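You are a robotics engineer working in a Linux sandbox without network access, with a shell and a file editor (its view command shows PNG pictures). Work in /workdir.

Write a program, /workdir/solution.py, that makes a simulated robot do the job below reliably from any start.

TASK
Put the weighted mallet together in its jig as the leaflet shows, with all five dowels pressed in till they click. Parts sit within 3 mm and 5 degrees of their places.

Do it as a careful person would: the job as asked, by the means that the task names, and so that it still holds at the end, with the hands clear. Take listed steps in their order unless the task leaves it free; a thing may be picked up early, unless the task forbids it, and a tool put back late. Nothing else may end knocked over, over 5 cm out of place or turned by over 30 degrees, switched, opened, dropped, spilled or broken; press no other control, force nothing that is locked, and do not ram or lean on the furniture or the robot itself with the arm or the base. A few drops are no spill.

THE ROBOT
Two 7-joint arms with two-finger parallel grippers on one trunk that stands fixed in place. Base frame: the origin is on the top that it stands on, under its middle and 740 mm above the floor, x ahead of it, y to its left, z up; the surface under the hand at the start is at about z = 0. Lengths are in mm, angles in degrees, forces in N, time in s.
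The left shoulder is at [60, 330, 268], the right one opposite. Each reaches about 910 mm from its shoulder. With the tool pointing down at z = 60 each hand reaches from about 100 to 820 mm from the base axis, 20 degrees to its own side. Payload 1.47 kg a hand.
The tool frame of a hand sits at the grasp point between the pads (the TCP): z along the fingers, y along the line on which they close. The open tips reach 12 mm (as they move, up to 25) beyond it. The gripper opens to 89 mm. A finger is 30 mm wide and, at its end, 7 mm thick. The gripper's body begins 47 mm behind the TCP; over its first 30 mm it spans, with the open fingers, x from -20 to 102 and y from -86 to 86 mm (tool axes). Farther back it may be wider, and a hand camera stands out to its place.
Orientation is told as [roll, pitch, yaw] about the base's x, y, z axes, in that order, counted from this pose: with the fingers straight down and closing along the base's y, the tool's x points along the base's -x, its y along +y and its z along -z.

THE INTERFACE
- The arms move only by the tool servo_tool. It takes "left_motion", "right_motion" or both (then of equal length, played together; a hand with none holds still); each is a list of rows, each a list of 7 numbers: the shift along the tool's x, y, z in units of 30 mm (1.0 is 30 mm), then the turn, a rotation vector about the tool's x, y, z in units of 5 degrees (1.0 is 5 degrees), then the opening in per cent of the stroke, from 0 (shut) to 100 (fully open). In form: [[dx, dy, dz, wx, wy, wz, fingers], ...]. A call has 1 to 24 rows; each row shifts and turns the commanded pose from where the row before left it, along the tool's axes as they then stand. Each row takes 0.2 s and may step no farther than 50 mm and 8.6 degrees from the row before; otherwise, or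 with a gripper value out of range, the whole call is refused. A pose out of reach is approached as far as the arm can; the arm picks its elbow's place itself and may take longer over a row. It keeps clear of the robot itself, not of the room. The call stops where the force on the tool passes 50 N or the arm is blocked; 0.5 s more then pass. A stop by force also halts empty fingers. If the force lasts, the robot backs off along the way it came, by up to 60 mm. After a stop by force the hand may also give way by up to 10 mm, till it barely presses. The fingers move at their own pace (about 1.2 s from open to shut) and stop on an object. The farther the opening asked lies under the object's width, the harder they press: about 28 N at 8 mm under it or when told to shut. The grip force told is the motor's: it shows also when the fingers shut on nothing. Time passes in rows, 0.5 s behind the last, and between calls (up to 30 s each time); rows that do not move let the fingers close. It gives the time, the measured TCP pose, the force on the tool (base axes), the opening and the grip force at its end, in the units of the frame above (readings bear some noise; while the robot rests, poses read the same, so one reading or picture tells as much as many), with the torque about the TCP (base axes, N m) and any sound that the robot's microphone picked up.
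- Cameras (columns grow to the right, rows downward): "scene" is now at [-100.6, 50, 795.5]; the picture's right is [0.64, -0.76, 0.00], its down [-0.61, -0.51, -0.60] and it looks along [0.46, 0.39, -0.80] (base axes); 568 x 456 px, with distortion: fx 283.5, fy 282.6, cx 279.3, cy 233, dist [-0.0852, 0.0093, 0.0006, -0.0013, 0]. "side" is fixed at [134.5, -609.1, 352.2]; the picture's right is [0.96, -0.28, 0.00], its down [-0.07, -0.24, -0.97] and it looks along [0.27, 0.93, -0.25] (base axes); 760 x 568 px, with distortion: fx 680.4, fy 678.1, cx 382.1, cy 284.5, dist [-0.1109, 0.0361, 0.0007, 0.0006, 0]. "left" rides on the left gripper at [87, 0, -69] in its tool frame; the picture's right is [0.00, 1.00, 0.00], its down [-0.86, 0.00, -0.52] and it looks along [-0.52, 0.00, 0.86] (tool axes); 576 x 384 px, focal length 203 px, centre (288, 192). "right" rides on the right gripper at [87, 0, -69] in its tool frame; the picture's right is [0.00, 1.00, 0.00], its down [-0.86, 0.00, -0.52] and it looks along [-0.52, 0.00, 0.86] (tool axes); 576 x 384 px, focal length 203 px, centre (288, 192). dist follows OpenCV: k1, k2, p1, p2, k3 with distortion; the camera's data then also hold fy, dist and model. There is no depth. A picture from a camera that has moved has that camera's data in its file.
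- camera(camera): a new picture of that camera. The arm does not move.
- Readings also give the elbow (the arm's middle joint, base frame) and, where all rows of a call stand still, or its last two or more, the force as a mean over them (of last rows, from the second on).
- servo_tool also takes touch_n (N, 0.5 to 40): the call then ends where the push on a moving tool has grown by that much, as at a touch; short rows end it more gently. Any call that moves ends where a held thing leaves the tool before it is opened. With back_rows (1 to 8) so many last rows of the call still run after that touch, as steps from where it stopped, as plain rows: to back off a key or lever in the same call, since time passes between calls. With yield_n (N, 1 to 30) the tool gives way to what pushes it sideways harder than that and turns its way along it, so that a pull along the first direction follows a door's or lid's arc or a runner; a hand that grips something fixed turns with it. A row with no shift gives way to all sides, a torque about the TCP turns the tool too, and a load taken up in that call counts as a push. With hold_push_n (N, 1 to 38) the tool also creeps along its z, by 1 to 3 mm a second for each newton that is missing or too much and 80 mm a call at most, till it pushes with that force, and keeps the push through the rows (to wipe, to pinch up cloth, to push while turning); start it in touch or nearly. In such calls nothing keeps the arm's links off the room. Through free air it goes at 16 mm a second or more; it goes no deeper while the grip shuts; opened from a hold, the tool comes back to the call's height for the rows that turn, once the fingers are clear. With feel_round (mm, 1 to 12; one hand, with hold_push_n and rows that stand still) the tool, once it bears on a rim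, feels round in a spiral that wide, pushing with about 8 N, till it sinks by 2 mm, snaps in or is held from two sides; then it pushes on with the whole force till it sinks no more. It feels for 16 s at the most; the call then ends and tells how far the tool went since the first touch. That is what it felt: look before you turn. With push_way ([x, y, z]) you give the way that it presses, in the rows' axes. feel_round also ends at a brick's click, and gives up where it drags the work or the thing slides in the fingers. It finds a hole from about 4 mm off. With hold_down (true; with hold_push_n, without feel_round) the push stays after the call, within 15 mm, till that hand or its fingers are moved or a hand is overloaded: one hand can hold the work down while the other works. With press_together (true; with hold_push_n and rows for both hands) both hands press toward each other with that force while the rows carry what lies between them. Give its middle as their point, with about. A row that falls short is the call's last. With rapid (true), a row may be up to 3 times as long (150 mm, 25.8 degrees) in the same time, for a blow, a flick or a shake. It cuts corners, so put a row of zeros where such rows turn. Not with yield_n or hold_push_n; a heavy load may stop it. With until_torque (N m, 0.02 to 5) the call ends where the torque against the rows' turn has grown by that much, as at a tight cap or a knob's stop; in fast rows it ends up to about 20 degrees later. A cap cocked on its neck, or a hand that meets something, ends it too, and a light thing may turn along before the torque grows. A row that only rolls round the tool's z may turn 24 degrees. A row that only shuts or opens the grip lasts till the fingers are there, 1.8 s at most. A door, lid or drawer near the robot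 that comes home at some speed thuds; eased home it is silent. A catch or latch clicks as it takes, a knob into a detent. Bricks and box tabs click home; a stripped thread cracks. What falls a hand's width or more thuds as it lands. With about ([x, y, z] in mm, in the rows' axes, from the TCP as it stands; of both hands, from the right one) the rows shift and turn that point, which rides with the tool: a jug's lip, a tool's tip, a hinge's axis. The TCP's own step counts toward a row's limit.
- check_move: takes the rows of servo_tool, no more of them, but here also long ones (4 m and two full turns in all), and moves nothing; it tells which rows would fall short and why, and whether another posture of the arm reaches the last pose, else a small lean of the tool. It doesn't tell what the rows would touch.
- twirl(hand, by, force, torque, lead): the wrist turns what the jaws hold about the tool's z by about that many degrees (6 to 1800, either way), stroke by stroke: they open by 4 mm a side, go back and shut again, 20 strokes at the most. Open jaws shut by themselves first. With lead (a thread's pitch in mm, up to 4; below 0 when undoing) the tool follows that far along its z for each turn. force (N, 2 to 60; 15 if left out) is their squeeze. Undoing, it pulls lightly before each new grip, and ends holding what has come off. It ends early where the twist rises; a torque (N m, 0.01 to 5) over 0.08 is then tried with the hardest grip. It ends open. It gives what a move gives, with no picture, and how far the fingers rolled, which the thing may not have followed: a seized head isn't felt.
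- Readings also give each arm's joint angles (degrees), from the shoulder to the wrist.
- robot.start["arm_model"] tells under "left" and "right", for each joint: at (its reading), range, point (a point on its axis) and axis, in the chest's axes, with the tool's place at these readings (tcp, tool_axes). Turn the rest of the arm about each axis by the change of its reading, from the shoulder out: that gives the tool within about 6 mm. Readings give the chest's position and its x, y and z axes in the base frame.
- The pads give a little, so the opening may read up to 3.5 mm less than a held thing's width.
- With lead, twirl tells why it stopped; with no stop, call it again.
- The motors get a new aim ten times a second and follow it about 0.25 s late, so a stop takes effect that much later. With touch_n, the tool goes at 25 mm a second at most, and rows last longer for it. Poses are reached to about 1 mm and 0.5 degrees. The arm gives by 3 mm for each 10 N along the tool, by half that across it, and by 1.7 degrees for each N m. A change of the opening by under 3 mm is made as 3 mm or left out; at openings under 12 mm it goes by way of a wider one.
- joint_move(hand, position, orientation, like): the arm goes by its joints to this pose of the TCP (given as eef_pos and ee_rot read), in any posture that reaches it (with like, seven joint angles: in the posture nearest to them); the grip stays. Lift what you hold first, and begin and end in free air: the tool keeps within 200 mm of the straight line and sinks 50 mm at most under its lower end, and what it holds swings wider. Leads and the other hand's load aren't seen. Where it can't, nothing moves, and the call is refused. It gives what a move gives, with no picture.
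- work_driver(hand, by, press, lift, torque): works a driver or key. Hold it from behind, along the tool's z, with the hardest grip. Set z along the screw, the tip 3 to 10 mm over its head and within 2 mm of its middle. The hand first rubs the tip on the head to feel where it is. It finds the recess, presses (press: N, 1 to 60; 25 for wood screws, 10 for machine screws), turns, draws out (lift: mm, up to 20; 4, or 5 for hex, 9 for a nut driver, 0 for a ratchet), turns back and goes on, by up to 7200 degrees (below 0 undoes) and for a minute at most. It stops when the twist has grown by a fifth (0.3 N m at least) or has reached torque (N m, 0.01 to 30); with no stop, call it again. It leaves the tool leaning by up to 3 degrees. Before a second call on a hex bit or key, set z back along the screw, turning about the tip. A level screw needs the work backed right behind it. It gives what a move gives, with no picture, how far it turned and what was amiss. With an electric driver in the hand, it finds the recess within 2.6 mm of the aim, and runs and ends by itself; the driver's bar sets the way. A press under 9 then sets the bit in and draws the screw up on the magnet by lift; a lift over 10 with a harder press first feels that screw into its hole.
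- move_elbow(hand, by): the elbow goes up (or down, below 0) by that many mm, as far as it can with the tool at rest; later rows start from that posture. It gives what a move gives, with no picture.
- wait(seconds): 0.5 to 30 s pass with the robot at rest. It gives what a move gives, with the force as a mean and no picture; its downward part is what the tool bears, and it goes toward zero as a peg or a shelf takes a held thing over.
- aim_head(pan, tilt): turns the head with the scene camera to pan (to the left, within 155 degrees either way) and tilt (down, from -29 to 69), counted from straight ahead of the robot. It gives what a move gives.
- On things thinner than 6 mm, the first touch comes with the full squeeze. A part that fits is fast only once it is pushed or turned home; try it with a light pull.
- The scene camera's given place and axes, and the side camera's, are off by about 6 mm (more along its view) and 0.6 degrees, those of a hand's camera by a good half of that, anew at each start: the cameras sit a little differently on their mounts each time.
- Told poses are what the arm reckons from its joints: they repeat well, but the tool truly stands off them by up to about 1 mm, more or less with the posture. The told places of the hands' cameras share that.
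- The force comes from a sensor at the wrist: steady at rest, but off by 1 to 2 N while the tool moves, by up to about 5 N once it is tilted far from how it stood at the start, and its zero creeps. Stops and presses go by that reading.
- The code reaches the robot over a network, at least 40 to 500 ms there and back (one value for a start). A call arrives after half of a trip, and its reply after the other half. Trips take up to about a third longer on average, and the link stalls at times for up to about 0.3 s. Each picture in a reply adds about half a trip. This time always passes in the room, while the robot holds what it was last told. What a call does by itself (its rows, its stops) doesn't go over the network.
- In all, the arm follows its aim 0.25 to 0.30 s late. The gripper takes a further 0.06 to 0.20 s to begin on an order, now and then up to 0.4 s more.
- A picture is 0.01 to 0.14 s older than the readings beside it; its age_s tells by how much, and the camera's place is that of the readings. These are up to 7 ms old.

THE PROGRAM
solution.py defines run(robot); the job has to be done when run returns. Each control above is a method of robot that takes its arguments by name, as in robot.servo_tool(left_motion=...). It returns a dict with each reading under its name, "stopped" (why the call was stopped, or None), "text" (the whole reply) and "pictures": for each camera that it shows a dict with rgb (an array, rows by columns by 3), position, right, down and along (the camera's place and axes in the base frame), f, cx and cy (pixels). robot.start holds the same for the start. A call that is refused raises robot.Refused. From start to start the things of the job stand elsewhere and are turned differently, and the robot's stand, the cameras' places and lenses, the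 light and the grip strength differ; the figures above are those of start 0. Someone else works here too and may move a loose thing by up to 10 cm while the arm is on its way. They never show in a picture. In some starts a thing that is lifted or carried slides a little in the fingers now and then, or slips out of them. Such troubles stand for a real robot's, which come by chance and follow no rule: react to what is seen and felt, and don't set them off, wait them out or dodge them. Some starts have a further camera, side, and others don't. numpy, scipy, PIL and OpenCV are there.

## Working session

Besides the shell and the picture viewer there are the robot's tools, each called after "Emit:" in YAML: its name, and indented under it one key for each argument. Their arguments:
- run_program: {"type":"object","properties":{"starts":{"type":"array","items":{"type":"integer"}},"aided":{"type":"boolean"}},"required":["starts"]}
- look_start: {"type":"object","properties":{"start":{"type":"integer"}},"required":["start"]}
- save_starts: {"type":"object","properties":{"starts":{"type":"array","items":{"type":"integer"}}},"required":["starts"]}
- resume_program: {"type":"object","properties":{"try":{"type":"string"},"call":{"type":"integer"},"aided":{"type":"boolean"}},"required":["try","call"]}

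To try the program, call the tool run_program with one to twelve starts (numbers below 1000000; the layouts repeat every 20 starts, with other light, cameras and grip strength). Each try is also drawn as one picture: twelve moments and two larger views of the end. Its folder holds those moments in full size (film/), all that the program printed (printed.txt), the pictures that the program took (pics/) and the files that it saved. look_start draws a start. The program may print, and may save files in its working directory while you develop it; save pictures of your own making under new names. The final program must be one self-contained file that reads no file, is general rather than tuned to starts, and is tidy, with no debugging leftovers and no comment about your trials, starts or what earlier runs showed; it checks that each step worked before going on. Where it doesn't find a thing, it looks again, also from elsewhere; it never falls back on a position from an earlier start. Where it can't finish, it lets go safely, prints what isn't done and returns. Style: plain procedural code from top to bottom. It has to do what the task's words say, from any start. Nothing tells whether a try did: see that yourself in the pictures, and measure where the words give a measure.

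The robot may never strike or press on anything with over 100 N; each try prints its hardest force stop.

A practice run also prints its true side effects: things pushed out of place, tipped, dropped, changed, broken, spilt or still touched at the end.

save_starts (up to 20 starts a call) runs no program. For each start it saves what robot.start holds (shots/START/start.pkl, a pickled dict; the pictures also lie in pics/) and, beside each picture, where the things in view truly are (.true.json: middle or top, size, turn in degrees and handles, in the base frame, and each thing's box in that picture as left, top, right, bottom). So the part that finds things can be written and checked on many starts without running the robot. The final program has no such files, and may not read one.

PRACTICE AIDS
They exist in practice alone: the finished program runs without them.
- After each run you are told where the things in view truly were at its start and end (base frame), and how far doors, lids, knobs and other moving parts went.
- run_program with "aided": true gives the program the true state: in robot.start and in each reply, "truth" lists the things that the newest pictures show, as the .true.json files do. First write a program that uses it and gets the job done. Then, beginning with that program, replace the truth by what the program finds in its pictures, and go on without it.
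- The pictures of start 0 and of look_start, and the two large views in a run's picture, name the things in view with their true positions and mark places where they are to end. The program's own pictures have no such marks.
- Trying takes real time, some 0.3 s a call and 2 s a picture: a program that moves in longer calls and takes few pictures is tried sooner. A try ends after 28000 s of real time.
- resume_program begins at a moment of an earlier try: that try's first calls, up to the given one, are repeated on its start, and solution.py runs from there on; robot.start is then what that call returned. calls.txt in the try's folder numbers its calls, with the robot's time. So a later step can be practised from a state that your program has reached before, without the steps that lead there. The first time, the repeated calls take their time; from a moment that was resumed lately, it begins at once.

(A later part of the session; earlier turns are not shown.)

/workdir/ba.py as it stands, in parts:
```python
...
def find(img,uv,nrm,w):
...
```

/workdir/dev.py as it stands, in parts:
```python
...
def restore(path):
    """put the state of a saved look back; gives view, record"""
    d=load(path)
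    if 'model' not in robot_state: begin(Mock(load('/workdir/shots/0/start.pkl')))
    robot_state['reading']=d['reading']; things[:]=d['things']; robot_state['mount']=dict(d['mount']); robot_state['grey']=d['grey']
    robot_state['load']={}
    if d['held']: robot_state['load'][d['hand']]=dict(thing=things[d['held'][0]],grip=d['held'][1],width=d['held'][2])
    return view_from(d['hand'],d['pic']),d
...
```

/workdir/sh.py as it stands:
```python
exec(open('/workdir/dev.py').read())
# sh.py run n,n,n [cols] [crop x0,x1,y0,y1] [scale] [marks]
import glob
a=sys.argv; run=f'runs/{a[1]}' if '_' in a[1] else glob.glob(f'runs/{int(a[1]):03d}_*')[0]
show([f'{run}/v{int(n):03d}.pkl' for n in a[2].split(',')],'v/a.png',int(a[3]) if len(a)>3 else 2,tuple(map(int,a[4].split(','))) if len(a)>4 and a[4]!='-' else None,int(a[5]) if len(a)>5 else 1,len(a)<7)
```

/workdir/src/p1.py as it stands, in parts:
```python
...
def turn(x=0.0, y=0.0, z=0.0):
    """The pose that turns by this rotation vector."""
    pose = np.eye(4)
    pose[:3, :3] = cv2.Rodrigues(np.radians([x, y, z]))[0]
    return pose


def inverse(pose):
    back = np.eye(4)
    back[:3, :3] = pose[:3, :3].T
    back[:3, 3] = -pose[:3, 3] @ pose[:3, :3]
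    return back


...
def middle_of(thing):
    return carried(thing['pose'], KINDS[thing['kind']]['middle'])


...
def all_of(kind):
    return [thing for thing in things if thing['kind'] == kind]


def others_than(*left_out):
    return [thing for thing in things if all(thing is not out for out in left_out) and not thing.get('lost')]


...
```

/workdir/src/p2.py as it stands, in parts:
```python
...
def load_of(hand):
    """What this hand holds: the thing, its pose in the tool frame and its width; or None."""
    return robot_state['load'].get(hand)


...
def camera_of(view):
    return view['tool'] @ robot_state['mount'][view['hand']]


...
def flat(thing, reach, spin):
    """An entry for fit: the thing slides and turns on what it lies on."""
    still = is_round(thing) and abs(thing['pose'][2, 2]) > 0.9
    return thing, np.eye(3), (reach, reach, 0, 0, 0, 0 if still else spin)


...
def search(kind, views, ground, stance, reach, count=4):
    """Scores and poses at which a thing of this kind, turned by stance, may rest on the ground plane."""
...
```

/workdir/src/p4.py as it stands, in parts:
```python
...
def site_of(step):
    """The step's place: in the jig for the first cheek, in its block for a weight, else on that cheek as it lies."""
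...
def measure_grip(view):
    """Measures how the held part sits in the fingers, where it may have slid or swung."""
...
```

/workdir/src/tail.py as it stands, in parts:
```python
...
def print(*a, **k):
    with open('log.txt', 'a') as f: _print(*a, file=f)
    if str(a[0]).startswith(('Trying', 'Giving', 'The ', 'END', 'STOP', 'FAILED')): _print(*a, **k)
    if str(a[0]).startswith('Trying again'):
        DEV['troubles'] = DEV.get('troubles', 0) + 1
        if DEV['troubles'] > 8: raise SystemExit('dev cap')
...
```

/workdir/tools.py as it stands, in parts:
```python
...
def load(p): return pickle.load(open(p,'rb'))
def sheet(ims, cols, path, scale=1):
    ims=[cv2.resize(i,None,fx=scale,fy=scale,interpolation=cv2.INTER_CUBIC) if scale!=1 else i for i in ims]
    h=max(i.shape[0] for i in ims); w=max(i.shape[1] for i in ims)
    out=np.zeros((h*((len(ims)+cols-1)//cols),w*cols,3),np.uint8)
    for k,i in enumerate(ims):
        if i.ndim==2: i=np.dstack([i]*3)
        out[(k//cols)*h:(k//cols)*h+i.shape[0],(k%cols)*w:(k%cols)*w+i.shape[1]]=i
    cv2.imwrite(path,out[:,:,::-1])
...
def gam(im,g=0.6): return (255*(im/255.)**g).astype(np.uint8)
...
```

Emit:
resume_program:
  try: "023_start305"
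  call: 38
  aided: true

```text
start 305: the program ran to its end; ended at 95 s after 0 calls; force stops 0; side effects: none; picture: runs/024_start305/film.png
truly, at the start (base frame, mm): marked cheek middle [213.0, 362.0, 9.0], turned -54.0 degrees; mallet handle middle [329.0, 242.0, 11.0], turned -93.0 degrees; red cheek middle [449.0, 376.0, 9.0], turned -90.0 degrees; core block middle [98.0, -188.0, 11.0], turned 160.0 degrees; brass weight middle [461.0, -37.0, 11.0], turned 1.0 degrees; core block middle [538.0, -184.0, 11.0], turned -159.0 degrees; brass weight middle [437.0, -109.0, 11.0], turned -121.0 degrees; dowel middle [258.0, -38.0, 31.0], turned -90.0 degrees; dowel middle [294.0, -82.0, 31.0], turned -90.0 degrees; dowel middle [330.0, -38.0, 31.0], turned -90.0 degrees; dowel middle [366.0, -82.0, 31.0], turned -90.0 degrees; dowel middle [402.0, -38.0, 31.0], turned -90.0 degrees; leaflet middle [601.0, 84.0, 133.0], turned -93.0 degrees; vice screw middle [326.0, -301.0, 18.0], turned -89.0 degrees; vice screw middle [326.0, -371.0, 18.0], turned -91.0 degrees; vice screw middle [326.0, -436.0, 18.0], turned -88.0 degrees
truly, at the end (base frame, mm): marked cheek middle [160.0, 387.0, 9.0], turned -55.0 degrees; mallet handle middle [329.0, 242.0, 11.0], turned -93.0 degrees; red cheek middle [449.0, 376.0, 9.0], turned -90.0 degrees; core block middle [98.0, -188.0, 11.0], turned 160.0 degrees; brass weight middle [461.0, -37.0, 11.0], turned 1.0 degrees; core block middle [538.0, -184.0, 11.0], turned -159.0 degrees; brass weight middle [437.0, -109.0, 11.0], turned -121.0 degrees; dowel middle [258.0, -38.0, 31.0], turned -90.0 degrees; dowel middle [294.0, -82.0, 31.0], turned -90.0 degrees; dowel middle [330.0, -38.0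, 31.0], turned -90.0 degrees; dowel middle [366.0, -82.0, 31.0], turned -90.0 degrees; dowel middle [402.0, -38.0, 31.0], turned -90.0 degrees; vice screw middle [326.0, -436.0, 18.0], turned -88.0 degrees; vice screw middle [326.0, -371.0, 18.0], turned -91.0 degrees; vice screw middle [326.0, -301.0, 18.0], turned -89.0 degrees; leaflet middle [624.0, -610.0, 133.0], turned -90.0 degrees
time_s: 94.7
left_eef_pos: [200.0, 377.4, 44.8]
left_ee_rot: [-0.1, -10.0, 126.3]
left_contact_force: [0.2, -0.1, 0.3]
left_moment: [0.02, 0.02, 0.0]
left_finger_gap: 69.8
left_grasp_force: 0.1
left_joint angles: [-1.0, -3.5, 2.9, 160.9, 164.1, -29.7, 142.4]
left_elbow: [94.1, 328.2, 564.0]
left hand out of reach, approached as far as the arm can: row 9 (row 9: the arm would meet the robot's body; short by 4.0 mm and 0.0 degrees)
right_eef_pos: [319.8, -420.4, 320.1]
right_ee_rot: [-0.1, -0.1, 35.1]
right_contact_force: [-0.3, -0.3, 0.0]
right_moment: [0.05, -0.05, 0.01]
right_finger_gap: 88.9
right_grasp_force: 0.1
right_joint angles: [-18.8, -40.4, -0.2, 136.4, -0.2, 83.9, 125.9]
right_elbow: [-82.1, -281.9, 525.0]
left joints allow a turn about the tool's z of: [0.0, -30.0]
chest position: [-0.1, -0.0, 267.9]
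chest axes: [[1.0, 0.0, 0.0], [0.0, 1.0, 0.0], [0.0, 0.0, 1.0]]
head pan, tilt: [16.2, 66.1]
[('marked cheek', [160.0, 387.0, 9.0])]
```

```bash
cd /workdir && cat dev.py | head -70; ls *.py; awk '/STEP \(.dowel., 19.5, -41/{f=1} f' runs/023_start326/log.txt | cut -c1-210 | head -34; echo; awk '/STEP \(.marked/{f=1} /STEP \(.dowel/{f=0} f' runs/023_start326/log.txt | cut -c1-210
```

```text
"""offline harness: exec the sources"""
import pickle, json, time, sys
src=''.join(open(f'/workdir/src/{p}.py').read() for p in ('p1','p2','p3','p4') if __import__('os').path.exists(f'/workdir/src/{p}.py'))
exec(compile(src,'sol','exec'))
from tools import load, sheet, gam
from lay import L
class Mock:
    class Refused(Exception): pass
    def __init__(s,start): s.start=start
def true_jig(s):
    d=[i[1] for i in L[s%20] if i[0]=='dowel']
    kx=380 if min(abs(np.array([p[0] for p in d])[:,None]-np.array([308,344,380,416,452])).min(1))<2 else 330
    p=d[0];i=round((p[0]-kx+72)/36);ky=p[1]-(22 if i%2==0 else -22)
    return np.array([kx+85,ky+160.])
def draw(view,rgb,ths,scale=2,g=0.7):
    im=cv2.resize(gam(np.asarray(rgb),g),None,fx=scale,fy=scale,interpolation=cv2.INTER_CUBIC)
    for t in ths:
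        if 'edges' in KINDS[t['kind']]:
            pts,_=edges_facing(t['kind'],t['pose'],camera_of(view)[:3,3])
            if not len(pts): continue
            pts=pts[in_sight(view,pts,blockers_of(t))]
        elif t['kind'] in('leaflet','wall'):
            b=KINDS[t['kind']]['boxes'][0]
            pts=carried(t['pose'],[(0,y,0) for y in range(-210,211,10)]+[(0,y,z) for y in (-210,210) for z in range(0,330,10)] if t['kind']=='leaflet' else [(x,0,0) for x in range(-400,400,10)])
        else: continue
        px,d=project(view,pts)
        for p in px[d>30]: cv2.circle(im,tuple(int(v) for v in np.clip(np.round(((p+0.5)*scale-0.5)*16),-1e6,1e6)),16,(0,0,255) if t['kind']!='dowel' else (255,0,255),-1,cv2.LINE_AA,4)
    return im
def restore(path):
    """put the state of a saved look back; gives view, record"""
    d=load(path)
    if 'model' not in robot_state: begin(Mock(load('/workdir/shots/0/start.pkl')))
    robot_state['reading']=d['reading']; things[:]=d['things']; robot_state['mount']=dict(d['mount']); robot_state['grey']=d['grey']
    robot_state['load']={}
    if d['held']: robot_state['load'][d['hand']]=dict(thing=things[d['held'][0]],grip=d['held'][1],width=d['held'][2])
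    return view_from(d['hand'],d['pic']),d
def show(paths,out='v/a.png',cols=2,crop=None,scale=2,marks=True):
    ims=[]
    for p in paths:
        v,d=restore(p); im=draw(v,d['pic']['rgb'],others_than() if marks else [],scale)
        if crop: im=im[crop[2]*scale:crop[3]*scale,crop[0]*scale:crop[1]*scale]
        im=np.ascontiguousarray(im); cv2.putText(im,p[-8:-4],(5,18),0,0.6,(255,255,0),2); ims.append(im)
    sheet(ims,cols,out)
def first_views(run,n=7):
    """views of the survey, masked with the things known at the first look after it"""
    k=1
    while load(f'runs/{run}/v{k:03d}.pkl')['tag'][0]=='look_at': k+=1
    vs=[restore(f'runs/{run}/v{i:03d}.pkl')[0] for i in range(1,k)]
    restore(f'runs/{run}/v{k:03d}.pkl'); robot_state['first views']=with_known_edges(vs)
    robot_state['spots']=[middle_of(t)*(1,1,0) for t in things if t['kind'] in LOOSE_PARTS and not t.get('lost')]
    return vs
def tell(t): return f"{t['kind']} {middle_of(t).round(1)} tilt {tilt_of(t['pose']):.1f} head {heading_of(t['pose'][:3,0]):.0f}/{heading_of(t['pose'][:3,2]):.0f}"
def tell_plan(p):
    if not p: return None
    s=f"{p['hand']} wrist {p['wrist']} at {p['tool'][:3,3].round()} head {heading_of(p['tool'][:3,0]):.0f} tilt {angle_between(p['tool'][:3,2],(0,0,-1)):.0f}"
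    return s+(f" DRAG {p['way'].round()}" if 'way' in p else f" w {p['width']}+{p['spare']} to {'final' if p['site']['final'] else p['site']['frame'][:3,3].round()} release {p['site']['release']} stance {tilt_of(p['site']['resting']):.0f}")
armshape.py
ba.py
ba2.py
ba3.py
base.py
col.py
dev.py
e1.py
e2.py
e3.py
e4.py
e5.py
e6.py
ed.py
ex1.py
ex2.py
ex3.py
ex4.py
kin0.py
lay.py
nominal.py
sh.py
solution.py
t1.py
t10.py
t11.py
t12.py
t13.py
t14.py
t15.py
t16.py
t17.py
t18.py
t19.py
t2.py
t20.py
t21.py
t22.py
t23.py
t24.py
t25.py
t26.py
t27.py
t28.py
t29.py
t3.py
t30.py
t4.py
t5.py
t6.py
t7.py
t8.py
t9.py
tools.py
STEP ('dowel', 19.5, -41) [355s] real 158
    look 37 line_up_over [358s]
  confirm True [0.76, 0.11, 0.0] dowel [451.4, 210.8, 31.0] yaw -0.4 tilt 0.0 | err [-0.6, -1.2, 0.0] ttilt 0
  pick left final head 0 tilt 0 w 10+12 tcp [0.0, 0.0, 58.0]
    jm left [484.0, 307.0, 140.0] like [3.0, -2.0, 0.0, 134.0, 0.0, 47.0, 3.0] got [12.0, -2.0, -9.0, 134.0, -0.0, 47.0, 3.0] 
    look 38 aim_at [371s]
  grip 0.67 d [-0.0, -0.0, -0.0] rot [0.0, -0.1, -0.0] reg [-0.1, -0.2, 0.4] dowel [483.6, 307.3, 109.6] yaw -0.4 tilt 0.1 | err [-0.4, -0.7, 0.6] ttilt 0
    look 39 aim_at [375s]
  grip 0.75 d [0.2, -0.0, -0.3] rot [0.0, 0.3, 0.0] reg [-0.0, -0.2, 0.2] dowel [484.2, 307.4, 59.5] yaw -0.4 tilt 0.2 | err [0.2, -0.6, 0.5] ttilt 0
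    servo [483.7, 307.2, 83.6] aim [483.0, 307.6, 75.8] F [-0.4, 0.0, 0.4] gap 9.9  stopped in row 6 (left hand): the force on the tool changed by as much
    servo [486.4, 307.7, 77.9] aim [486.8, 307.4, 74.7] F [0.6, -0.1, 0.7] gap 9.9  stopped in row 2 (left hand): the force on the tool changed by as much
  lowered True height 4.8 (release 5, entry 14)
  pushed to 11 N: tcp z 74.4 clicks 4
    jm left [484.0, 307.0, 106.0] like [3.0, 2.0, 0.0, 136.0, 0.0, 41.0, 3.0] got [10.0, 2.0, -7.0, 136.0, 1.0, 42.0, 2.0] 
  pushed to 28 N: tcp z 84.7 clicks 4
  pressed 28: felt -5.7
    look 40 inspect [432s]
Trying again, as the dowel is not to be seen in its place.
  seek dowel [484.2, 307.3, 53.3] yaw -0.3 tilt 0.1 | err [39.2, -0.7, 14.3] ttilt 0 [432s]
    jm left [484.0, 307.0, 150.0] like [3.0, -3.0, 0.0, 134.0, 0.0, 49.0, 73.0] got [10.0, -3.0, -6.0, 134.0, -1.0, 49.0, 74.0] 
    look 41 look_at [435s]
    jm left [484.0, 307.0, 150.0] like [3.0, -3.0, 0.0, 134.0, 0.0, 49.0, 3.0] got [11.0, -3.0, -8.0, 134.0, -0.0, 49.0, 3.0] 
    look 42 look_at [439s]
    jm left [484.0, 307.0, 150.0] like [3.0, -3.0, 0.0, 134.0, 0.0, 49.0, -67.0] got [12.0, -2.0, -9.0, 134.0, -0.0, 49.0, -67.0] 
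    look 43 look_at [442s]
  anyhow 150 0.11 (3 views) dowel [556.7, 189.1, 58.2] yaw -12.8 tilt 108.2 | err [10.7, -113.9, 34.2] ttilt 146
  anyhow 150 0.10 (3 views) dowel [326.6, 161.3, 25.0] yaw -0.3 tilt 90.0 | err [-118.4, -146.7, -14.0] ttilt 0
    look 44 look_at [452s]
    look 45 look_at [455s]
    look 46 look_at [459s]
    jm left [466.0, 579.0, 230.0] like [-31.0, 1.0, 0.0, 115.0, 0.0, 64.0, -86.0] got [-13.0, 2.0, -18.0, 115.0, 0.0, 64.0, -86.0] 
    look 47 look_at [466s]
    look 48 look_at [470s]
    look 49 look_at [474s]

STEP ('marked cheek', 0, 0) [47s] real 36
    look 9 line_up_over [64s]
  confirm True [0.79, 0.75, 0.12] marked cheek [193.9, 530.2, 9.0] yaw 104.3 tilt 0.0 | err [0.9, 0.2, 0.0] dyaw -0.7 ttilt 0
  pick left final head 14 tilt 0 w 58.0+12 tcp [0.0, 0.0, 27.1]
    look 10 aim_at [78s]
  grip 0.84 d [0.1, 0.0, 0.6] rot [0.1, 0.2, 0.0] reg [0.3, 0.2, -0.2] marked cheek [465.5, 349.7, 90.1] yaw 179.4 tilt 0.3 | err [0.5, -1.3, 0.1] dyaw -0.6 ttilt 0
Trying again, as the marked cheek slipped out of the fingers.
    servo [466.4, 349.2, 55.8] aim [467.2, 349.1, 105.2] F [1.4, 0.3, -0.1] gap 47.7  stopped in row 1 (left hand): the held thing left the tool
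Trying again, as the hand was stopped on its way up.
  seek marked cheek [467.4, 349.1, 34.1] yaw 179.9 tilt 0.4 | err [2.4, -1.9, -55.9] dyaw -0.1 ttilt 0 [86s]
    look 11 look_at [89s]
    look 12 look_at [92s]
    look 13 look_at [96s]
  anyhow 150 0.75 (3 views) marked cheek [464.1, 348.8, 17.3] yaw -0.3 tilt 0.0 | err [0.1, -1.2, 0.3] dyaw -0.3 ttilt 0
  anyhow 150 0.16 (3 views) marked cheek [466.3, 368.4, 25.0] yaw -0.3 tilt 0.0 | err [2.3, 18.4, 8.0] dyaw -0.3 ttilt 0
    look 14 look_at [107s]
    look 15 look_at [110s]
    look 16 look_at [114s]
  anyhow 24 0.75 (3 views) marked cheek [464.1, 348.7, 17.3] yaw -0.3 tilt 0.2 | err [0.1, -1.3, 0.3] dyaw -0.3 ttilt 0
  anyhow 24 0.07 (3 views) marked cheek [500.7, 337.7, 41.3] yaw 0.4 tilt 85.3 | err [36.7, -12.3, 24.3] dyaw 0.4 ttilt 0
  seek found marked cheek [464.1, 348.7, 17.3] yaw -0.3 tilt 0.2 | err [0.1, -1.3, 0.3] dyaw -0.3 ttilt 0
    look 17 inspect [120s]
  inspect 0.0 [0.77, 0.71, 0.45] off [-0.5, -0.5, 0.0] marked cheek [464.5, 348.5, 17.0] yaw -0.5 tilt 0.1 | err [0.5, -1.5, 0.0] dyaw -0.5 ttilt 0
```

```bash
cd /workdir && python sh.py 023_start326 39,40,41,42,43,46 2 - 1 x && grep -n "" runs/023_start326/calls.txt | awk -F: '$1>=235 && $1<=285{printf "%s; ", $2}'
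```

```text
235 358.4 s wait; 236 358.5 s camera; 237 361.7 s servo_tool; 238 362.7 s servo_tool; 239 365.7 s servo_tool; 240 366.9 s servo_tool; 241 368.3 s servo_tool; 242 369.5 s joint_move; 243 370.6 s wait; 244 370.6 s camera; 245 373.7 s servo_tool; 246 374.8 s wait; 247 374.9 s camera; 248 376.1 s servo_tool; 249 377.9 s servo_tool; 250 395.1 s servo_tool; 251 396.4 s servo_tool; 252 413.4 s servo_tool; 253 414.2 s servo_tool; 254 415.0 s servo_tool; 255 416.7 s servo_tool; 256 418.3 s servo_tool; 257 419.1 s servo_tool; 258 420.1 s joint_move; 259 421.3 s servo_tool; 260 422.1 s servo_tool; 261 424.9 s servo_tool; 262 425.8 s servo_tool; 263 426.8 s servo_tool; 264 427.6 s servo_tool; 265 429.6 s servo_tool; 266 430.4 s servo_tool; 267 431.5 s wait; 268 431.6 s camera; 269 434.2 s joint_move; 270 435.3 s wait; 271 435.4 s camera; 272 437.8 s joint_move; 273 438.9 s wait; 274 439.0 s camera; 275 441.3 s joint_move; 276 442.4 s wait; 277 442.5 s camera; 278 449.3 s joint_move; 279 451.4 s joint_move; 280 452.5 s wait; 281 452.6 s camera; 282 454.3 s joint_move; 283 455.4 s wait; 284 455.5 s camera; 285 457.8 s joint_move; 
```

View /workdir/v/a.png

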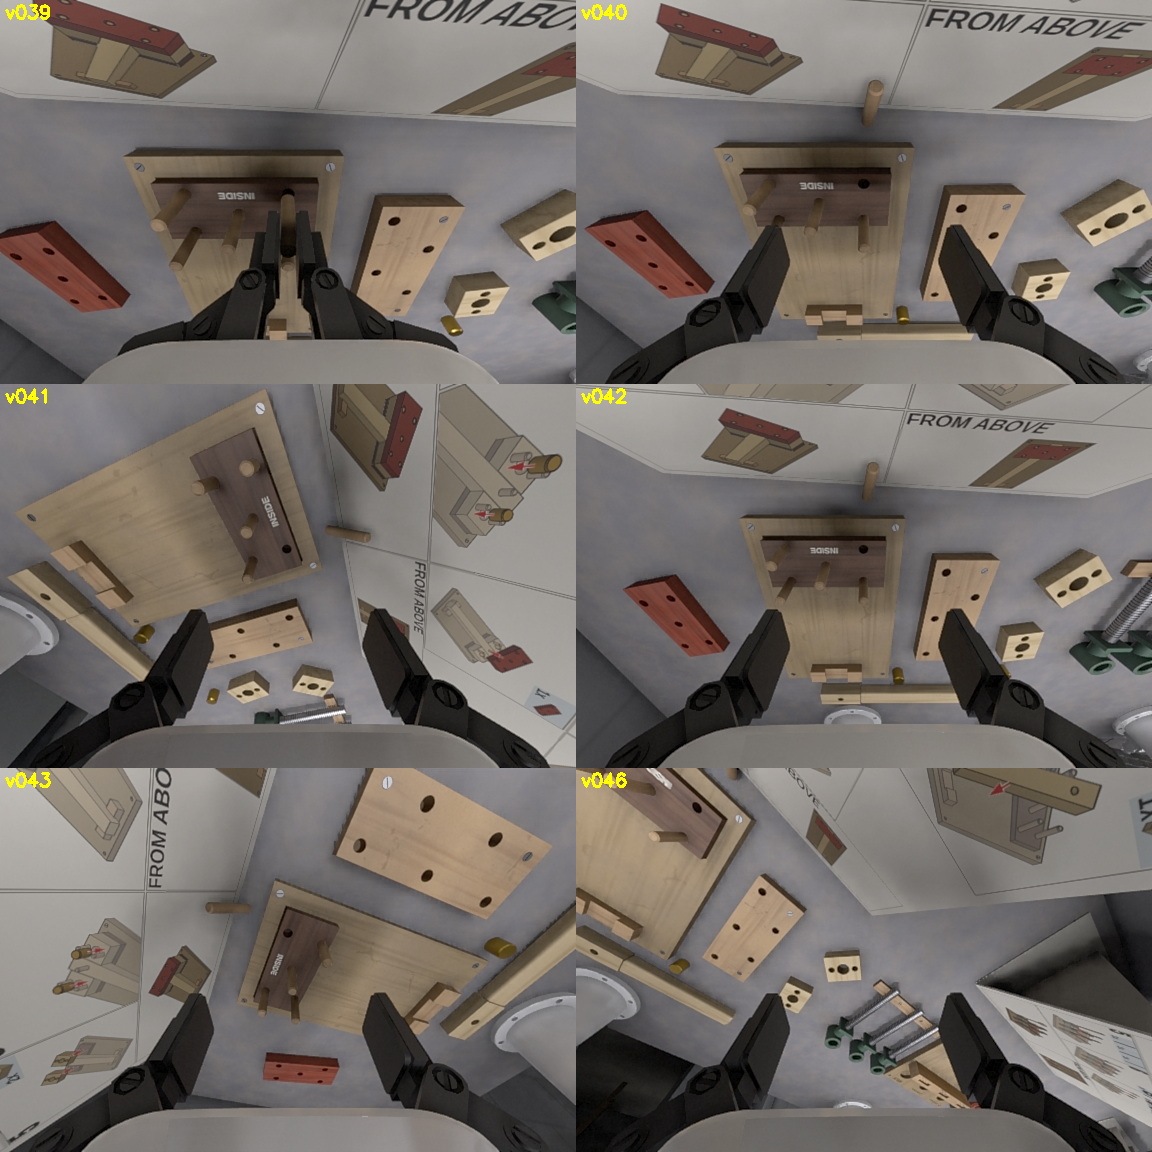

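```bash
cd /workdir && cat > solution.py <<'E'
def run(robot):
    print('\n'.join(l for l in robot.start['text'].split('\n') if not l.startswith(('right', 'chest', 'head', 'left_joint', 'left_elbow', 'left joints'))))
    r = robot.camera(camera='left')
    print([(i['centre'], i['tilt']) for i in r['truth'] if i['name'] in ('dowel', 'marked cheek')])
E
```

```text
(no output)
```

Emit:
resume_program:
  try: "023_start326"
  call: 249
  aided: true

```text
start 326: the program ran to its end; ended at 378 s after 1 calls; force stops 0; side effects: ml dowel4 is still touched; picture: runs/025_start326/film.png
truly, at the start (base frame, mm): marked cheek middle [193.0, 530.0, 9.0], turned 15.0 degrees; mallet handle middle [183.0, 254.0, 11.0], turned 0.0 degrees; red cheek middle [369.0, 561.0, 9.0], turned 12.0 degrees; core block middle [324.0, 72.0, 11.0], turned 101.0 degrees; brass weight middle [247.0, 67.0, 11.0], turned -114.0 degrees; core block middle [438.0, 51.0, 11.0], turned -131.0 degrees; brass weight middle [238.0, 247.0, 11.0], turned 61.0 degrees; dowel middle [308.0, 212.0, 31.0], turned -90.0 degrees; dowel middle [344.0, 168.0, 31.0], turned -90.0 degrees; dowel middle [380.0, 212.0, 31.0], turned -90.0 degrees; dowel middle [416.0, 168.0, 31.0], turned -90.0 degrees; dowel middle [452.0, 212.0, 31.0], turned -90.0 degrees; vice screw middle [376.0, -51.0, 18.0], turned -89.0 degrees; vice screw middle [376.0, -121.0, 18.0], turned -91.0 degrees; vice screw middle [376.0, -186.0, 18.0], turned -88.0 degrees; leaflet middle [639.0, 284.0, 133.0], turned -93.0 degrees
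truly, at the end (base frame, mm): marked cheek middle [466.0, 349.0, 17.0], turned 90.0 degrees; mallet handle middle [183.0, 254.0, 11.0], turned 0.0 degrees; red cheek middle [369.0, 561.0, 9.0], turned 12.0 degrees; core block middle [324.0, 72.0, 11.0], turned 101.0 degrees; brass weight middle [247.0, 67.0, 11.0], turned -114.0 degrees; core block middle [438.0, 51.0, 11.0], turned -131.0 degrees; brass weight middle [238.0, 247.0, 11.0], turned 61.0 degrees; dowel middle [446.0, 390.0, 38.0], turned -123.0 degrees; dowel middle [446.0, 308.0, 39.0], turned -117.0 degrees; dowel middle [466.0, 349.0, 40.0], turned -78.0 degrees; dowel middle [486.0, 390.0, 39.0], turned -79.0 degrees; dowel middle [484.0, 308.0, 53.0], turned -89.0 degrees; leaflet middle [639.0, 284.0, 133.0], turned -93.0 degrees; padauk socket knob middle [365.0, -532.0, 17.0], turned -68.0 degrees; vice screw middle [376.0, -186.0, 18.0], turned -88.0 degrees; vice screw middle [376.0, -51.0, 18.0], turned -89.0 degrees
time_s: 377.9
left_eef_pos: [483.8, 307.4, 83.6]
left_ee_rot: [0.2, -0.3, -179.6]
left_contact_force: [-0.4, 0.0, 0.4]
left_moment: [0.02, -0.05, -0.02]
left_finger_gap: 9.9
left_grasp_force: 22.6
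stopped in row 6 (left hand): the force on the tool changed by as much as was asked; the commanded pose now lies on the row's line, as far along as the tool got
[([466.0, 349.0, 17.0], 0), ([446.0, 390.0, 38.0], 0), ([446.0, 308.0, 39.0], 0), ([466.0, 349.0, 40.0], 1), ([486.0, 390.0, 39.0], 1), ([484.0, 308.0, 53.0], 2)]
```

Emit:
resume_program:
  try: "023_start326"
  call: 250
  aided: true

```text
start 326: the program ran to its end; ended at 395 s after 1 calls; force stops 0; side effects: ml dowel4 is still touched; picture: runs/026_start326/film.png
truly, at the start (base frame, mm): marked cheek middle [193.0, 530.0, 9.0], turned 15.0 degrees; mallet handle middle [183.0, 254.0, 11.0], turned 0.0 degrees; red cheek middle [369.0, 561.0, 9.0], turned 12.0 degrees; core block middle [324.0, 72.0, 11.0], turned 101.0 degrees; brass weight middle [247.0, 67.0, 11.0], turned -114.0 degrees; core block middle [438.0, 51.0, 11.0], turned -131.0 degrees; brass weight middle [238.0, 247.0, 11.0], turned 61.0 degrees; dowel middle [308.0, 212.0, 31.0], turned -90.0 degrees; dowel middle [344.0, 168.0, 31.0], turned -90.0 degrees; dowel middle [380.0, 212.0, 31.0], turned -90.0 degrees; dowel middle [416.0, 168.0, 31.0], turned -90.0 degrees; dowel middle [452.0, 212.0, 31.0], turned -90.0 degrees; vice screw middle [376.0, -51.0, 18.0], turned -89.0 degrees; vice screw middle [376.0, -121.0, 18.0], turned -91.0 degrees; vice screw middle [376.0, -186.0, 18.0], turned -88.0 degrees; leaflet middle [639.0, 284.0, 133.0], turned -93.0 degrees
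truly, at the end (base frame, mm): marked cheek middle [464.0, 350.0, 17.0], turned 90.0 degrees; mallet handle middle [183.0, 254.0, 11.0], turned 0.0 degrees; red cheek middle [369.0, 561.0, 9.0], turned 12.0 degrees; core block middle [324.0, 72.0, 11.0], turned 101.0 degrees; brass weight middle [247.0, 67.0, 11.0], turned -114.0 degrees; core block middle [438.0, 51.0, 11.0], turned -131.0 degrees; brass weight middle [238.0, 247.0, 11.0], turned 61.0 degrees; dowel middle [445.0, 391.0, 38.0], turned -123.0 degrees; dowel middle [445.0, 309.0, 39.0], turned -117.0 degrees; dowel middle [464.0, 350.0, 40.0], turned -78.0 degrees; dowel middle [484.0, 391.0, 39.0], turned -79.0 degrees; dowel middle [487.0, 308.0, 51.0], turned -74.0 degrees; leaflet middle [639.0, 284.0, 133.0], turned -93.0 degrees; padauk socket knob middle [365.0, -532.0, 17.0], turned -68.0 degrees; vice screw middle [376.0, -186.0, 18.0], turned -88.0 degrees; vice screw middle [376.0, -51.0, 18.0], turned -89.0 degrees
time_s: 395.1
left_eef_pos: [486.8, 307.7, 77.8]
left_ee_rot: [0.3, 0.3, -179.9]
left_contact_force: [-0.7, -1.4, 8.4]
left_mean force: [0.47, 0.07, 7.66]
left_moment: [0.01, 0.03, -0.01]
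left_finger_gap: 9.9
left_grasp_force: 23.0
the left tool went since the first touch: [1.4, 0.4, -5.4]
[([464.0, 350.0, 17.0], 0), ([445.0, 391.0, 38.0], 0), ([445.0, 309.0, 39.0], 0), ([464.0, 350.0, 40.0], 0), ([484.0, 391.0, 39.0], 1), ([487.0, 308.0, 51.0], 13)]
```

Emit:
resume_program:
  try: "023_start326"
  call: 252
  aided: true

```text
start 326: the program ran to its end; ended at 414 s after 1 calls; force stops 0; side effects: ml dowel4 is still touched; picture: runs/027_start326/film.png
truly, at the start (base frame, mm): marked cheek middle [193.0, 530.0, 9.0], turned 15.0 degrees; mallet handle middle [183.0, 254.0, 11.0], turned 0.0 degrees; red cheek middle [369.0, 561.0, 9.0], turned 12.0 degrees; core block middle [324.0, 72.0, 11.0], turned 101.0 degrees; brass weight middle [247.0, 67.0, 11.0], turned -114.0 degrees; core block middle [438.0, 51.0, 11.0], turned -131.0 degrees; brass weight middle [238.0, 247.0, 11.0], turned 61.0 degrees; dowel middle [308.0, 212.0, 31.0], turned -90.0 degrees; dowel middle [344.0, 168.0, 31.0], turned -90.0 degrees; dowel middle [380.0, 212.0, 31.0], turned -90.0 degrees; dowel middle [416.0, 168.0, 31.0], turned -90.0 degrees; dowel middle [452.0, 212.0, 31.0], turned -90.0 degrees; vice screw middle [376.0, -51.0, 18.0], turned -89.0 degrees; vice screw middle [376.0, -121.0, 18.0], turned -91.0 degrees; vice screw middle [376.0, -186.0, 18.0], turned -88.0 degrees; leaflet middle [639.0, 284.0, 133.0], turned -93.0 degrees
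truly, at the end (base frame, mm): marked cheek middle [464.0, 349.0, 17.0], turned 90.0 degrees; mallet handle middle [183.0, 254.0, 11.0], turned 0.0 degrees; red cheek middle [369.0, 561.0, 9.0], turned 12.0 degrees; core block middle [324.0, 72.0, 11.0], turned 101.0 degrees; brass weight middle [247.0, 67.0, 11.0], turned -114.0 degrees; core block middle [438.0, 51.0, 11.0], turned -131.0 degrees; brass weight middle [238.0, 247.0, 11.0], turned 61.0 degrees; dowel middle [445.0, 390.0, 38.0], turned -123.0 degrees; dowel middle [445.0, 308.0, 39.0], turned -117.0 degrees; dowel middle [464.0, 349.0, 40.0], turned -78.0 degrees; dowel middle [484.0, 390.0, 39.0], turned -79.0 degrees; dowel middle [487.0, 309.0, 51.0], turned -70.0 degrees; leaflet middle [639.0, 284.0, 133.0], turned -93.0 degrees; padauk socket knob middle [365.0, -532.0, 17.0], turned -68.0 degrees; vice screw middle [376.0, -186.0, 18.0], turned -88.0 degrees; vice screw middle [376.0, -51.0, 18.0], turned -89.0 degrees
time_s: 413.4
left_eef_pos: [485.2, 308.3, 74.6]
left_ee_rot: [0.2, 0.4, -178.7]
left_contact_force: [1.5, -1.7, 9.9]
left_mean force: [1.27, 0.18, 7.73]
left_moment: [0.02, -0.05, -0.01]
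left_finger_gap: 9.9
left_grasp_force: 23.0
the left tool went since the first touch: [-0.4, 0.3, -3.5]
[([464.0, 349.0, 17.0], 0), ([445.0, 390.0, 38.0], 0), ([445.0, 308.0, 39.0], 0), ([464.0, 349.0, 40.0], 0), ([484.0, 390.0, 39.0], 1), ([487.0, 309.0, 51.0], 14)]
```

```bash
cd /workdir && cat > t31.py <<'E'
import glob,re,collections
st=collections.Counter()
for f in sorted(glob.glob('runs/0[12][0-9]_start*/log.txt')):
    n=int(f[5:8])
    if n<14: continue
    kind=None; seg=[]
    for l in open(f):
        if l.startswith('STEP'): kind=l.split("'")[1]; seg=[]
        if l.startswith('  grip'): seg=[]
        if l.startswith('    servo'): seg.append('F' if 'FEEL' in l else 't')
        if l.startswith('  lowered'):
            st[kind,''.join(seg),l.split()[1]]+=1; seg=[]
for k in sorted(st): print(k,st[k])
E
python t31.py; python - <<'E'
import re
L=[l.split() for l in open('/workdir/runs/022_start368/calls.txt')]
s=''
for i,l in enumerate(L):
    s+={'joint_move':'J','wait':'','camera':f'C{l[0]} ','servo_tool':'s'}[l[3]]
print(s)
E
```

```text
('block', '', 'True') 1
('block', 't', 'True') 49
('block', 'tF', 'True') 6
('block', 'tFt', 'True') 1
('block', 'tt', 'True') 1
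('block', 'ttF', 'True') 4
('block', 'ttt', 'False') 3
('dowel', 't', 'True') 2
('dowel', 'tF', 'True') 153
('dowel', 'tFt', 'True') 5
('dowel', 'tt', 'True') 1
('handle', '', 'True') 4
('handle', 't', 'True') 26
('handle', 'tF', 'True') 1
('marked cheek', '', 'True') 28
('marked cheek', 't', 'True') 2
('marked cheek', 'tF', 'True') 3
('red cheek', 't', 'True') 22
('red cheek', 'tF', 'True') 7
('red cheek', 'tFtF', 'True') 2
('red cheek', 'tFtt', 'False') 1
('weight', '', 'True') 58
('weight', 't', 'True') 3
('weight', 'tF', 'True') 1
JJJJJC7 JC10 JC13 JJC17 JC20 JC23 JJC27 JJC31 JC34 sssssJJC43 sC46 sC49 sssssssC58 JC61 sssssJC69 sC72 ssssssssssssJssssssssssssssC101 JC104 sssssJC112 sC115 sC118 sssssssssssJsssssssssssssC145 JC148 sssssJC156 sC159 ssssssssssJssssssssssssssC186 JC189 sssssJC197 sC200 sssssssC209 sC212 sC215 ssJssssssJC227 JC230 JC233 JC236 JJC240 JC243 JC246 JJC250 sssssJJssssssJJC267 sssssJC275 sC278 sssssssssssJsssssssssssssC305 JC308 sssssJC316 sC319 sssssssJssssssssssssssC343 JC346 sssssJC354 sC357 ssssssssC367 JJC371 sssssJJC380 sC383 ssssssssC393 JJC397 sssssJJC406 sC409 ssssssssC419 JJC423 sssssJC431 sC434 sC437 sC440 sssssssC449 JssssssssssssC464 JC467 sssssJC475 sC478 sC481 ssssssC489 JssssssssssssC504 JC507 sssssJC515 sC518 sC521 sC524 sssssssC533 s
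```

```bash
cd /workdir && python - <<'E'
import cv2, numpy as np, json
from tools import sheet, gam
ims=[]
for n in (200,209,212,215,227,230):
    im=cv2.cvtColor(cv2.imread(f'runs/022_start368/pics/{n:03d}_left.png'),cv2.COLOR_BGR2RGB)
    j=json.load(open(f'runs/022_start368/pics/{n:03d}_left.json')); print(n,j.get('position'),j.get('along'))
    im=np.ascontiguousarray(gam(im,0.7)); cv2.putText(im,str(n),(5,18),0,0.6,(255,255,0),2); ims.append(im)
sheet(ims,2,'v/a.png')
E
sed -n 200,222p runs/022_start368/calls.txt | tr '\n' ';'
```

```text
200 341.7 s camera;201 343.1 s servo_tool;202 345.0 s servo_tool;203 362.4 s servo_tool;204 363.6 s servo_tool;205 381.0 s servo_tool;206 382.2 s servo_tool;207 383.6 s servo_tool;208 384.8 s wait;209 385.0 s camera;210 387.1 s servo_tool;211 388.3 s wait;212 388.5 s camera;213 390.3 s servo_tool;214 391.5 s wait;215 391.7 s camera;216 393.5 s servo_tool;217 394.9 s servo_tool;218 396.4 s joint_move;219 397.8 s servo_tool;220 400.9 s servo_tool;221 402.3 s servo_tool;222 404.1 s servo_tool;[ WARN:0@0.015] global loadsave.cpp:275 findDecoder imread_('runs/022_start368/pics/200_left.png'): can't open/read file: check file path/integrity
Traceback (most recent call last):
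  File "<stdin>", line 5, in <module>
cv2.error: OpenCV(4.12.0) /io/opencv/modules/imgproc/src/color.cpp:199: error: (-215:Assertion failed) !_src.empty() in function 'cvtColor'
```

View /workdir/v/a.png

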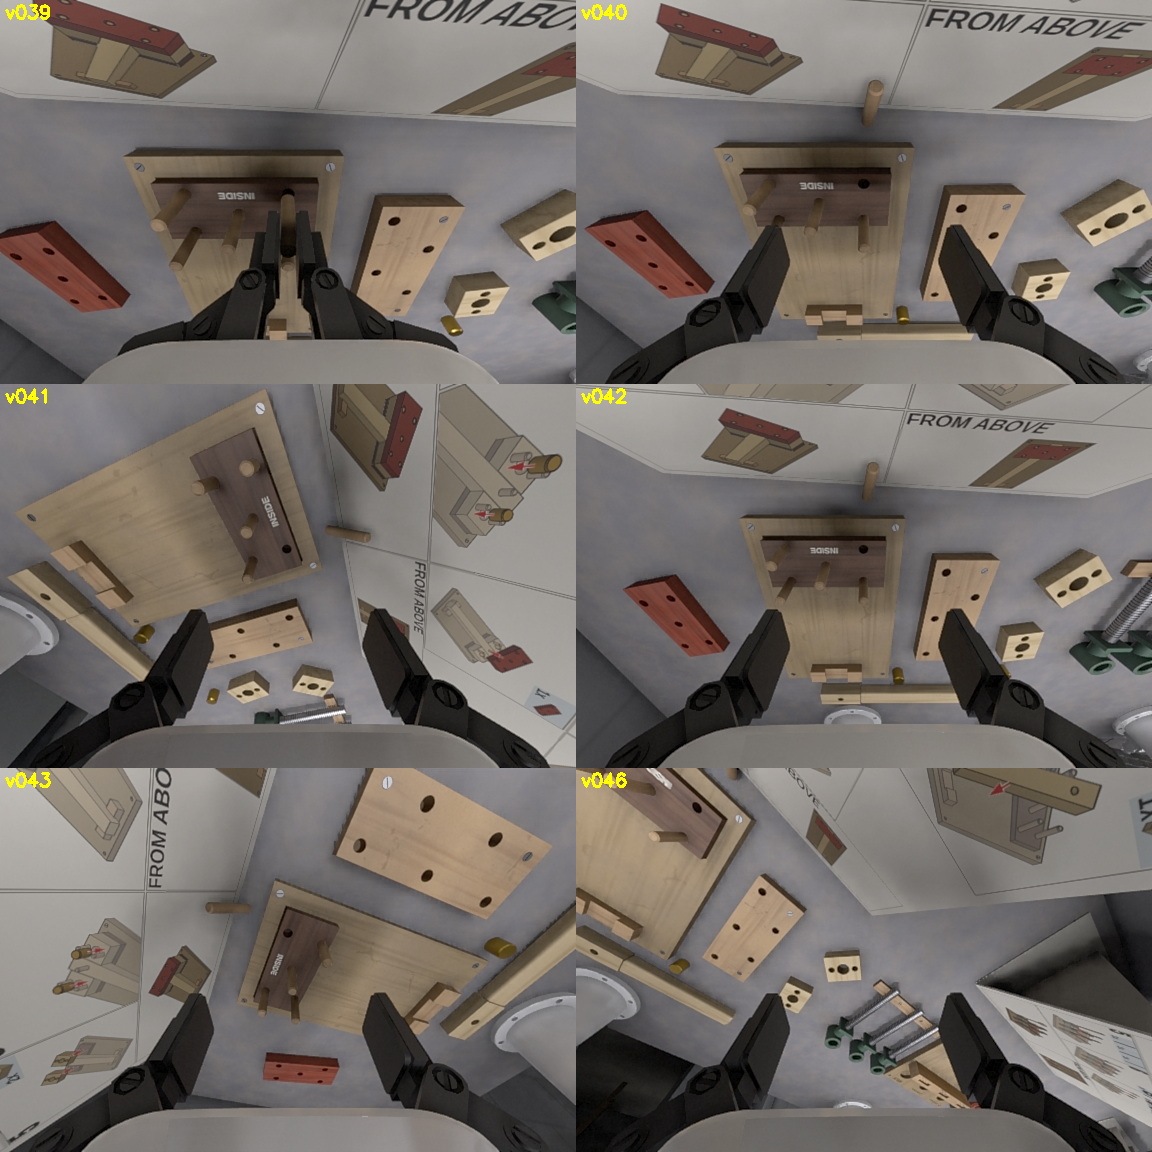

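```bash
cd /workdir && cat > t32.py <<'E'
exec(open('/workdir/dev.py').read())
import glob
def reg(view, focus, marks, slack):
    hand=view['hand']; mount=robot_state['mount'][hand]
    fit([flat(t,0,0) for t in marks],[view],(3,2,1.5),mount=slack,focus=focus)
    view['tool']=camera_of(view)@inverse(mount); robot_state['mount'][hand]=mount
    return view
rows=[]
for run in sorted(glob.glob('runs/0[12][0-9]_start*')):
    if int(run[5:8]) not in (16,18,20,21,23): continue
    fs=sorted(glob.glob(run+'/v*.pkl'))
    info=[load(f) for f in fs]
    for k,(f,d) in enumerate(zip(fs,info)):
        if d['tag'][0]!='aim_at' or not d['held'] or d['things'][d['held'][0]]['kind']!='dowel': continue
        if k+1<len(fs) and info[k+1]['tag'][0]=='aim_at': continue
        tc=[i for i in d['truth'] if i['name']=='marked cheek']; td=[i for i in d['truth'] if i['name']=='dowel' and i['centre'][2]>50]
        if not tc or len(td)!=1: continue
        res=[]
        for mode in range(4):
            view,_=restore(f); part=load_of('left')['thing']
            site=min((site_of(s) for s in STEPS if s[0]=='dowel'),key=lambda s:np.linalg.norm(s['frame'][:2,3]-part['pose'][:2,3]))
            fixed=[t for t in others_than() if t.get('fixed')]
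            work=[t for t in fixed if t['kind'] not in('jig','rack')]
            cheek=all_of('marked cheek')
            focus=site['frame'][:3,3]
            if mode==0: reg(view,focus,fixed,(0.6,0.6,0.6,0.1,0.1,0.1))
            if mode==1: reg(view,focus,work,(1,1,1,0.1,0.1,0.1))
            if mode==2: reg(view,focus,cheek,(1,1,1,0.1,0.1,0.1))
            if mode==3:
                reg(view,focus,[t for t in fixed if t['kind'] in('jig','rack')],(0.6,0.6,0.6,0.1,0.1,0.1))
                fit([flat(cheek[0],1.0,0.7)],[view],(3,2,1.5,1.5),focus=focus)
                site=min((site_of(s) for s in STEPS if s[0]=='dowel'),key=lambda s:np.linalg.norm(s['frame'][:2,3]-part['pose'][:2,3]))
            measure_grip(view)
            e=middle_of(part)[:2]-site['frame'][:2,3]
            hole=np.round((site['frame'][:2,3]-cheek[0]['pose'][:2,3])/[19.5,41])*[19.5,41]
            yaw=(tc[0]['yaw']%180)-90
            t=np.array(td[0]['centre'][:2])-tc[0]['centre'][:2]-turn(z=yaw)[:2,:2]@hole
            res.append(e-t)
        rows.append((f,np.array(res),hole))
pickle.dump(rows,open('v/t32.pkl','wb'))
A=np.array([r[1] for r in rows]); print(len(A))
for m in range(4): print(m,'mean',A[:,m].mean(0).round(2),'sd',A[:,m].std(0).round(2),'max',np.abs(A[:,m]).max(0).round(2),'n>1.3',(np.linalg.norm(A[:,m],axis=1)>1.3).sum())
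for r in rows:
    if np.linalg.norm(r[1],axis=1).max()>1.6: print(r[0][5:],r[2],r[1].round(1).tolist())
E
time python t32.py
```

```text
161
0 mean [ 0.08 -0.06] sd [0.81 0.61] max [2.53 1.77] n>1.3 28
1 mean [0.19 0.  ] sd [0.6  0.47] max [2.62 1.14] n>1.3 7
2 mean [0.15 0.01] sd [0.58 0.45] max [2.27 1.01] n>1.3 6
3 mean [0.29 0.04] sd [0.56 0.45] max [1.82 0.99] n>1.3 10
016_start107/v028.pkl [19.5 41. ] [[0.9, -1.6], [1.2, -1.1], [1.2, -1.0], [1.2, -0.8]]
016_start111/v025.pkl [0. 0.] [[-0.6, -1.7], [0.1, -1.0], [0.0, -0.7], [0.2, -0.7]]
018_start102/v027.pkl [0. 0.] [[1.6, -0.4], [1.6, -0.2], [1.6, -0.2], [1.8, -0.2]]
018_start103/v016.pkl [-19.5  41. ] [[1.4, -0.8], [1.2, -0.7], [1.2, -0.7], [1.3, -0.6]]
018_start103/v020.pkl [-19.5 -41. ] [[1.7, -0.5], [1.2, 0.0], [1.2, -0.0], [1.0, 0.1]]
018_start103/v033.pkl [ 19.5 -41. ] [[1.2, -1.8], [0.5, -1.1], [0.7, -1.0], [0.8, -0.9]]
018_start105/v020.pkl [-19.5 -41. ] [[-1.3, 1.0], [-0.8, 0.7], [-0.8, 0.7], [-0.7, 0.6]]
018_start109/v029.pkl [19.5 41. ] [[2.5, -0.7], [2.6, -0.7], [2.3, -0.5], [1.7, -0.3]]
018_start116/v034.pkl [ 19.5 -41. ] [[-1.8, -0.1], [-1.1, -0.1], [-1.0, -0.1], [-0.7, -0.1]]
018_start119/v026.pkl [-19.5 -41. ] [[-1.9, -0.4], [-1.3, -0.2], [-1.3, -0.2], [-0.9, -0.4]]
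018_start119/v040.pkl [ 19.5 -41. ] [[0.6, -0.5], [1.0, -0.3], [1.2, -0.3], [1.7, -0.1]]
020_start136/v022.pkl [-19.5 -41. ] [[-1.6, 0.2], [-0.5, 0.3], [-0.5, 0.3], [-0.3, 0.3]]
020_start136/v027.pkl [0. 0.] [[-2.3, -0.2], [-1.1, 0.0], [-1.2, 0.1], [-1.0, 0.1]]
021_start121/v030.pkl [19.5 41. ] [[2.2, 1.5], [0.9, 0.6], [0.8, 0.6], [0.9, 0.6]]
021_start126/v023.pkl [-19.5 -41. ] [[2.2, -0.5], [2.0, -0.4], [1.9, -0.4], [1.8, -0.2]]
023_start326/v039.pkl [ 19.5 -41. ] [[2.1, 0.0], [0.9, 0.1], [1.1, 0.2], [1.1, 0.2]]
real	3m56.767s
user	3m55.119s
sys	0m5.384s
```

```bash
cd /workdir && cat > t33.py <<'E'
import glob,re,collections
for f in sorted(glob.glob('runs/0[12][0-9]_start*/log.txt')):
    n=int(f[5:8])
    if n<14: continue
    kind=None; seg=[]
    Ls=open(f).read().split('\n')
    for i,l in enumerate(Ls):
        if l.startswith('STEP'): kind=l.split("'")[1]; seg=[]
        if l.startswith('  grip'): seg=[]; g=l
        if l.startswith('    servo'): seg.append(l)
        if l.startswith('  lowered'):
            code=''.join('F' if 'FEEL' in s else 't' for s in seg)
            if code not in('','t','tF'):
                print(f[5:17],kind,code,l.strip()[8:26],'|',' '.join(re.search(r'\[.*?\]',s).group(0).replace(', ',' ') for s in seg),'|',g[g.find('err'):][:40])
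            seg=[]
E
python t33.py; grep -h FEEL runs/0[12]*/log.txt | sed 's/.*FEEL//' | sed 's/row [0-9]*//' | sort | uniq -c
```

```text
016_start111 dowel tFt True height 6.8 (r | [484.3 309.5 84.2] [485.3 307.6 77.1] [485.3 307.6 77.1] | err [-0.1, 0.4, 0.6] ttilt 0
016_start111 block ttF True height 0.4 (r | [464.5 391.4 96.5] [467.1 389.6 95.2] [466.5 389.3 56.7] | err [-0.4, 0.5, -0.1] dyaw -0.1 ttilt 0
018_start100 red cheek tFtF True height -1.2 ( | [466.1 251.3 90.4] [466.0 249.7 84.5] [466.0 249.7 84.5] [464.1 250.4 71.2] | err [0.0, 0.2, -0.1] dyaw -0.1 ttilt 0
018_start105 block ttF True height -0.1 ( | [415.5 141.1 94.1] [415.2 138.4 93.4] [414.5 140.7 54.4] | err [-0.1, 0.4, 0.6] dyaw 0.2 ttilt 0
018_start105 red cheek tFtF True height -1.0 ( | [415.7 122.3 91.0] [415.5 124.3 83.1] [415.8 124.4 83.0] [416.0 123.5 72.6] | err [0.4, -0.3, 0.8] dyaw 0.1 ttilt 0
018_start109 dowel tFt True height 7.2 (r | [483.4 292.5 84.7] [485.8 290.8 77.0] [485.9 290.8 77.0] | err [-0.1, 1.6, 1.3] ttilt 1
018_start115 red cheek tFtt False height 6.7 ( | [415.5 99.6 82.6] [412.1 98.5 81.5] [412.2 98.5 81.4] [415.4 100.6 80.8] | err [0.4, 0.1, 0.3] dyaw 0.3 ttilt 0
018_start117 dowel tFt True height 6.9 (r | [484.0 60.1 83.2] [482.7 59.1 76.4] [482.8 59.1 76.5] | err [0.4, 0.4, 0.2] ttilt 0
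021_start121 dowel tFt True height 7.0 (r | [483.3 190.4 84.6] [486.4 190.7 76.8] [486.5 190.7 76.8] | err [0.3, -0.2, 1.1] ttilt 0
021_start121 dowel tFt True height 6.7 (r | [483.7 108.2 84.1] [481.8 109.7 77.2] [481.9 109.7 77.2] | err [-0.1, -0.0, 0.6] ttilt 0
021_start121 block ttF True height 0.7 (r | [462.8 187.1 94.1] [462.1 189.9 93.2] [463.3 189.8 54.4] | err [-0.1, -0.7, -0.1] dyaw -0.2 ttilt 1
021_start121 block tFt True height 1.1 (r | [463.6 110.9 92.4] [463.4 109.5 55.3] [463.7 109.4 55.3] | err [-0.5, -0.7, 0.6] dyaw -0.4 ttilt 1
021_start126 block ttt False height 39.5  | [466.5 308.4 94.2] [466.9 305.2 94.1] [468.7 304.1 94.2] | err [0.0, 0.0, -0.1] dyaw -0.4 ttilt 0
021_start126 block tt True height 0.3 (r | [463.5 309.2 94.1] [466.2 309.3 93.3] | err [-0.2, 0.6, 0.0] dyaw -0.4 ttilt 1
021_start132 block ttt False height 39.8  | [464.8 291.9 94.9] [466.5 294.0 93.9] [468.3 295.7 94.3] | err [0.4, 0.2, -0.4] dyaw 0.3 ttilt 1
021_start132 block ttF True height -0.8 ( | [464.6 290.9 94.5] [464.4 288.1 92.6] [464.0 288.8 53.8] | err [0.4, 0.1, 0.0] dyaw 0.4 ttilt 1
021_start132 block ttt False height 38.9  | [468.7 208.7 94.6] [469.8 211.2 94.1] [472.0 212.4 93.9] | err [0.8, -0.4, -0.2] dyaw -0.5 ttilt 0
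023_start326 dowel tt True height 4.8 (r | [483.7 307.2 83.6] [486.4 307.7 77.9] | err [0.2, -0.6, 0.5] ttilt 0
      2  
    184  stopped in  (left hand): it sank and bears again, or is held from
```

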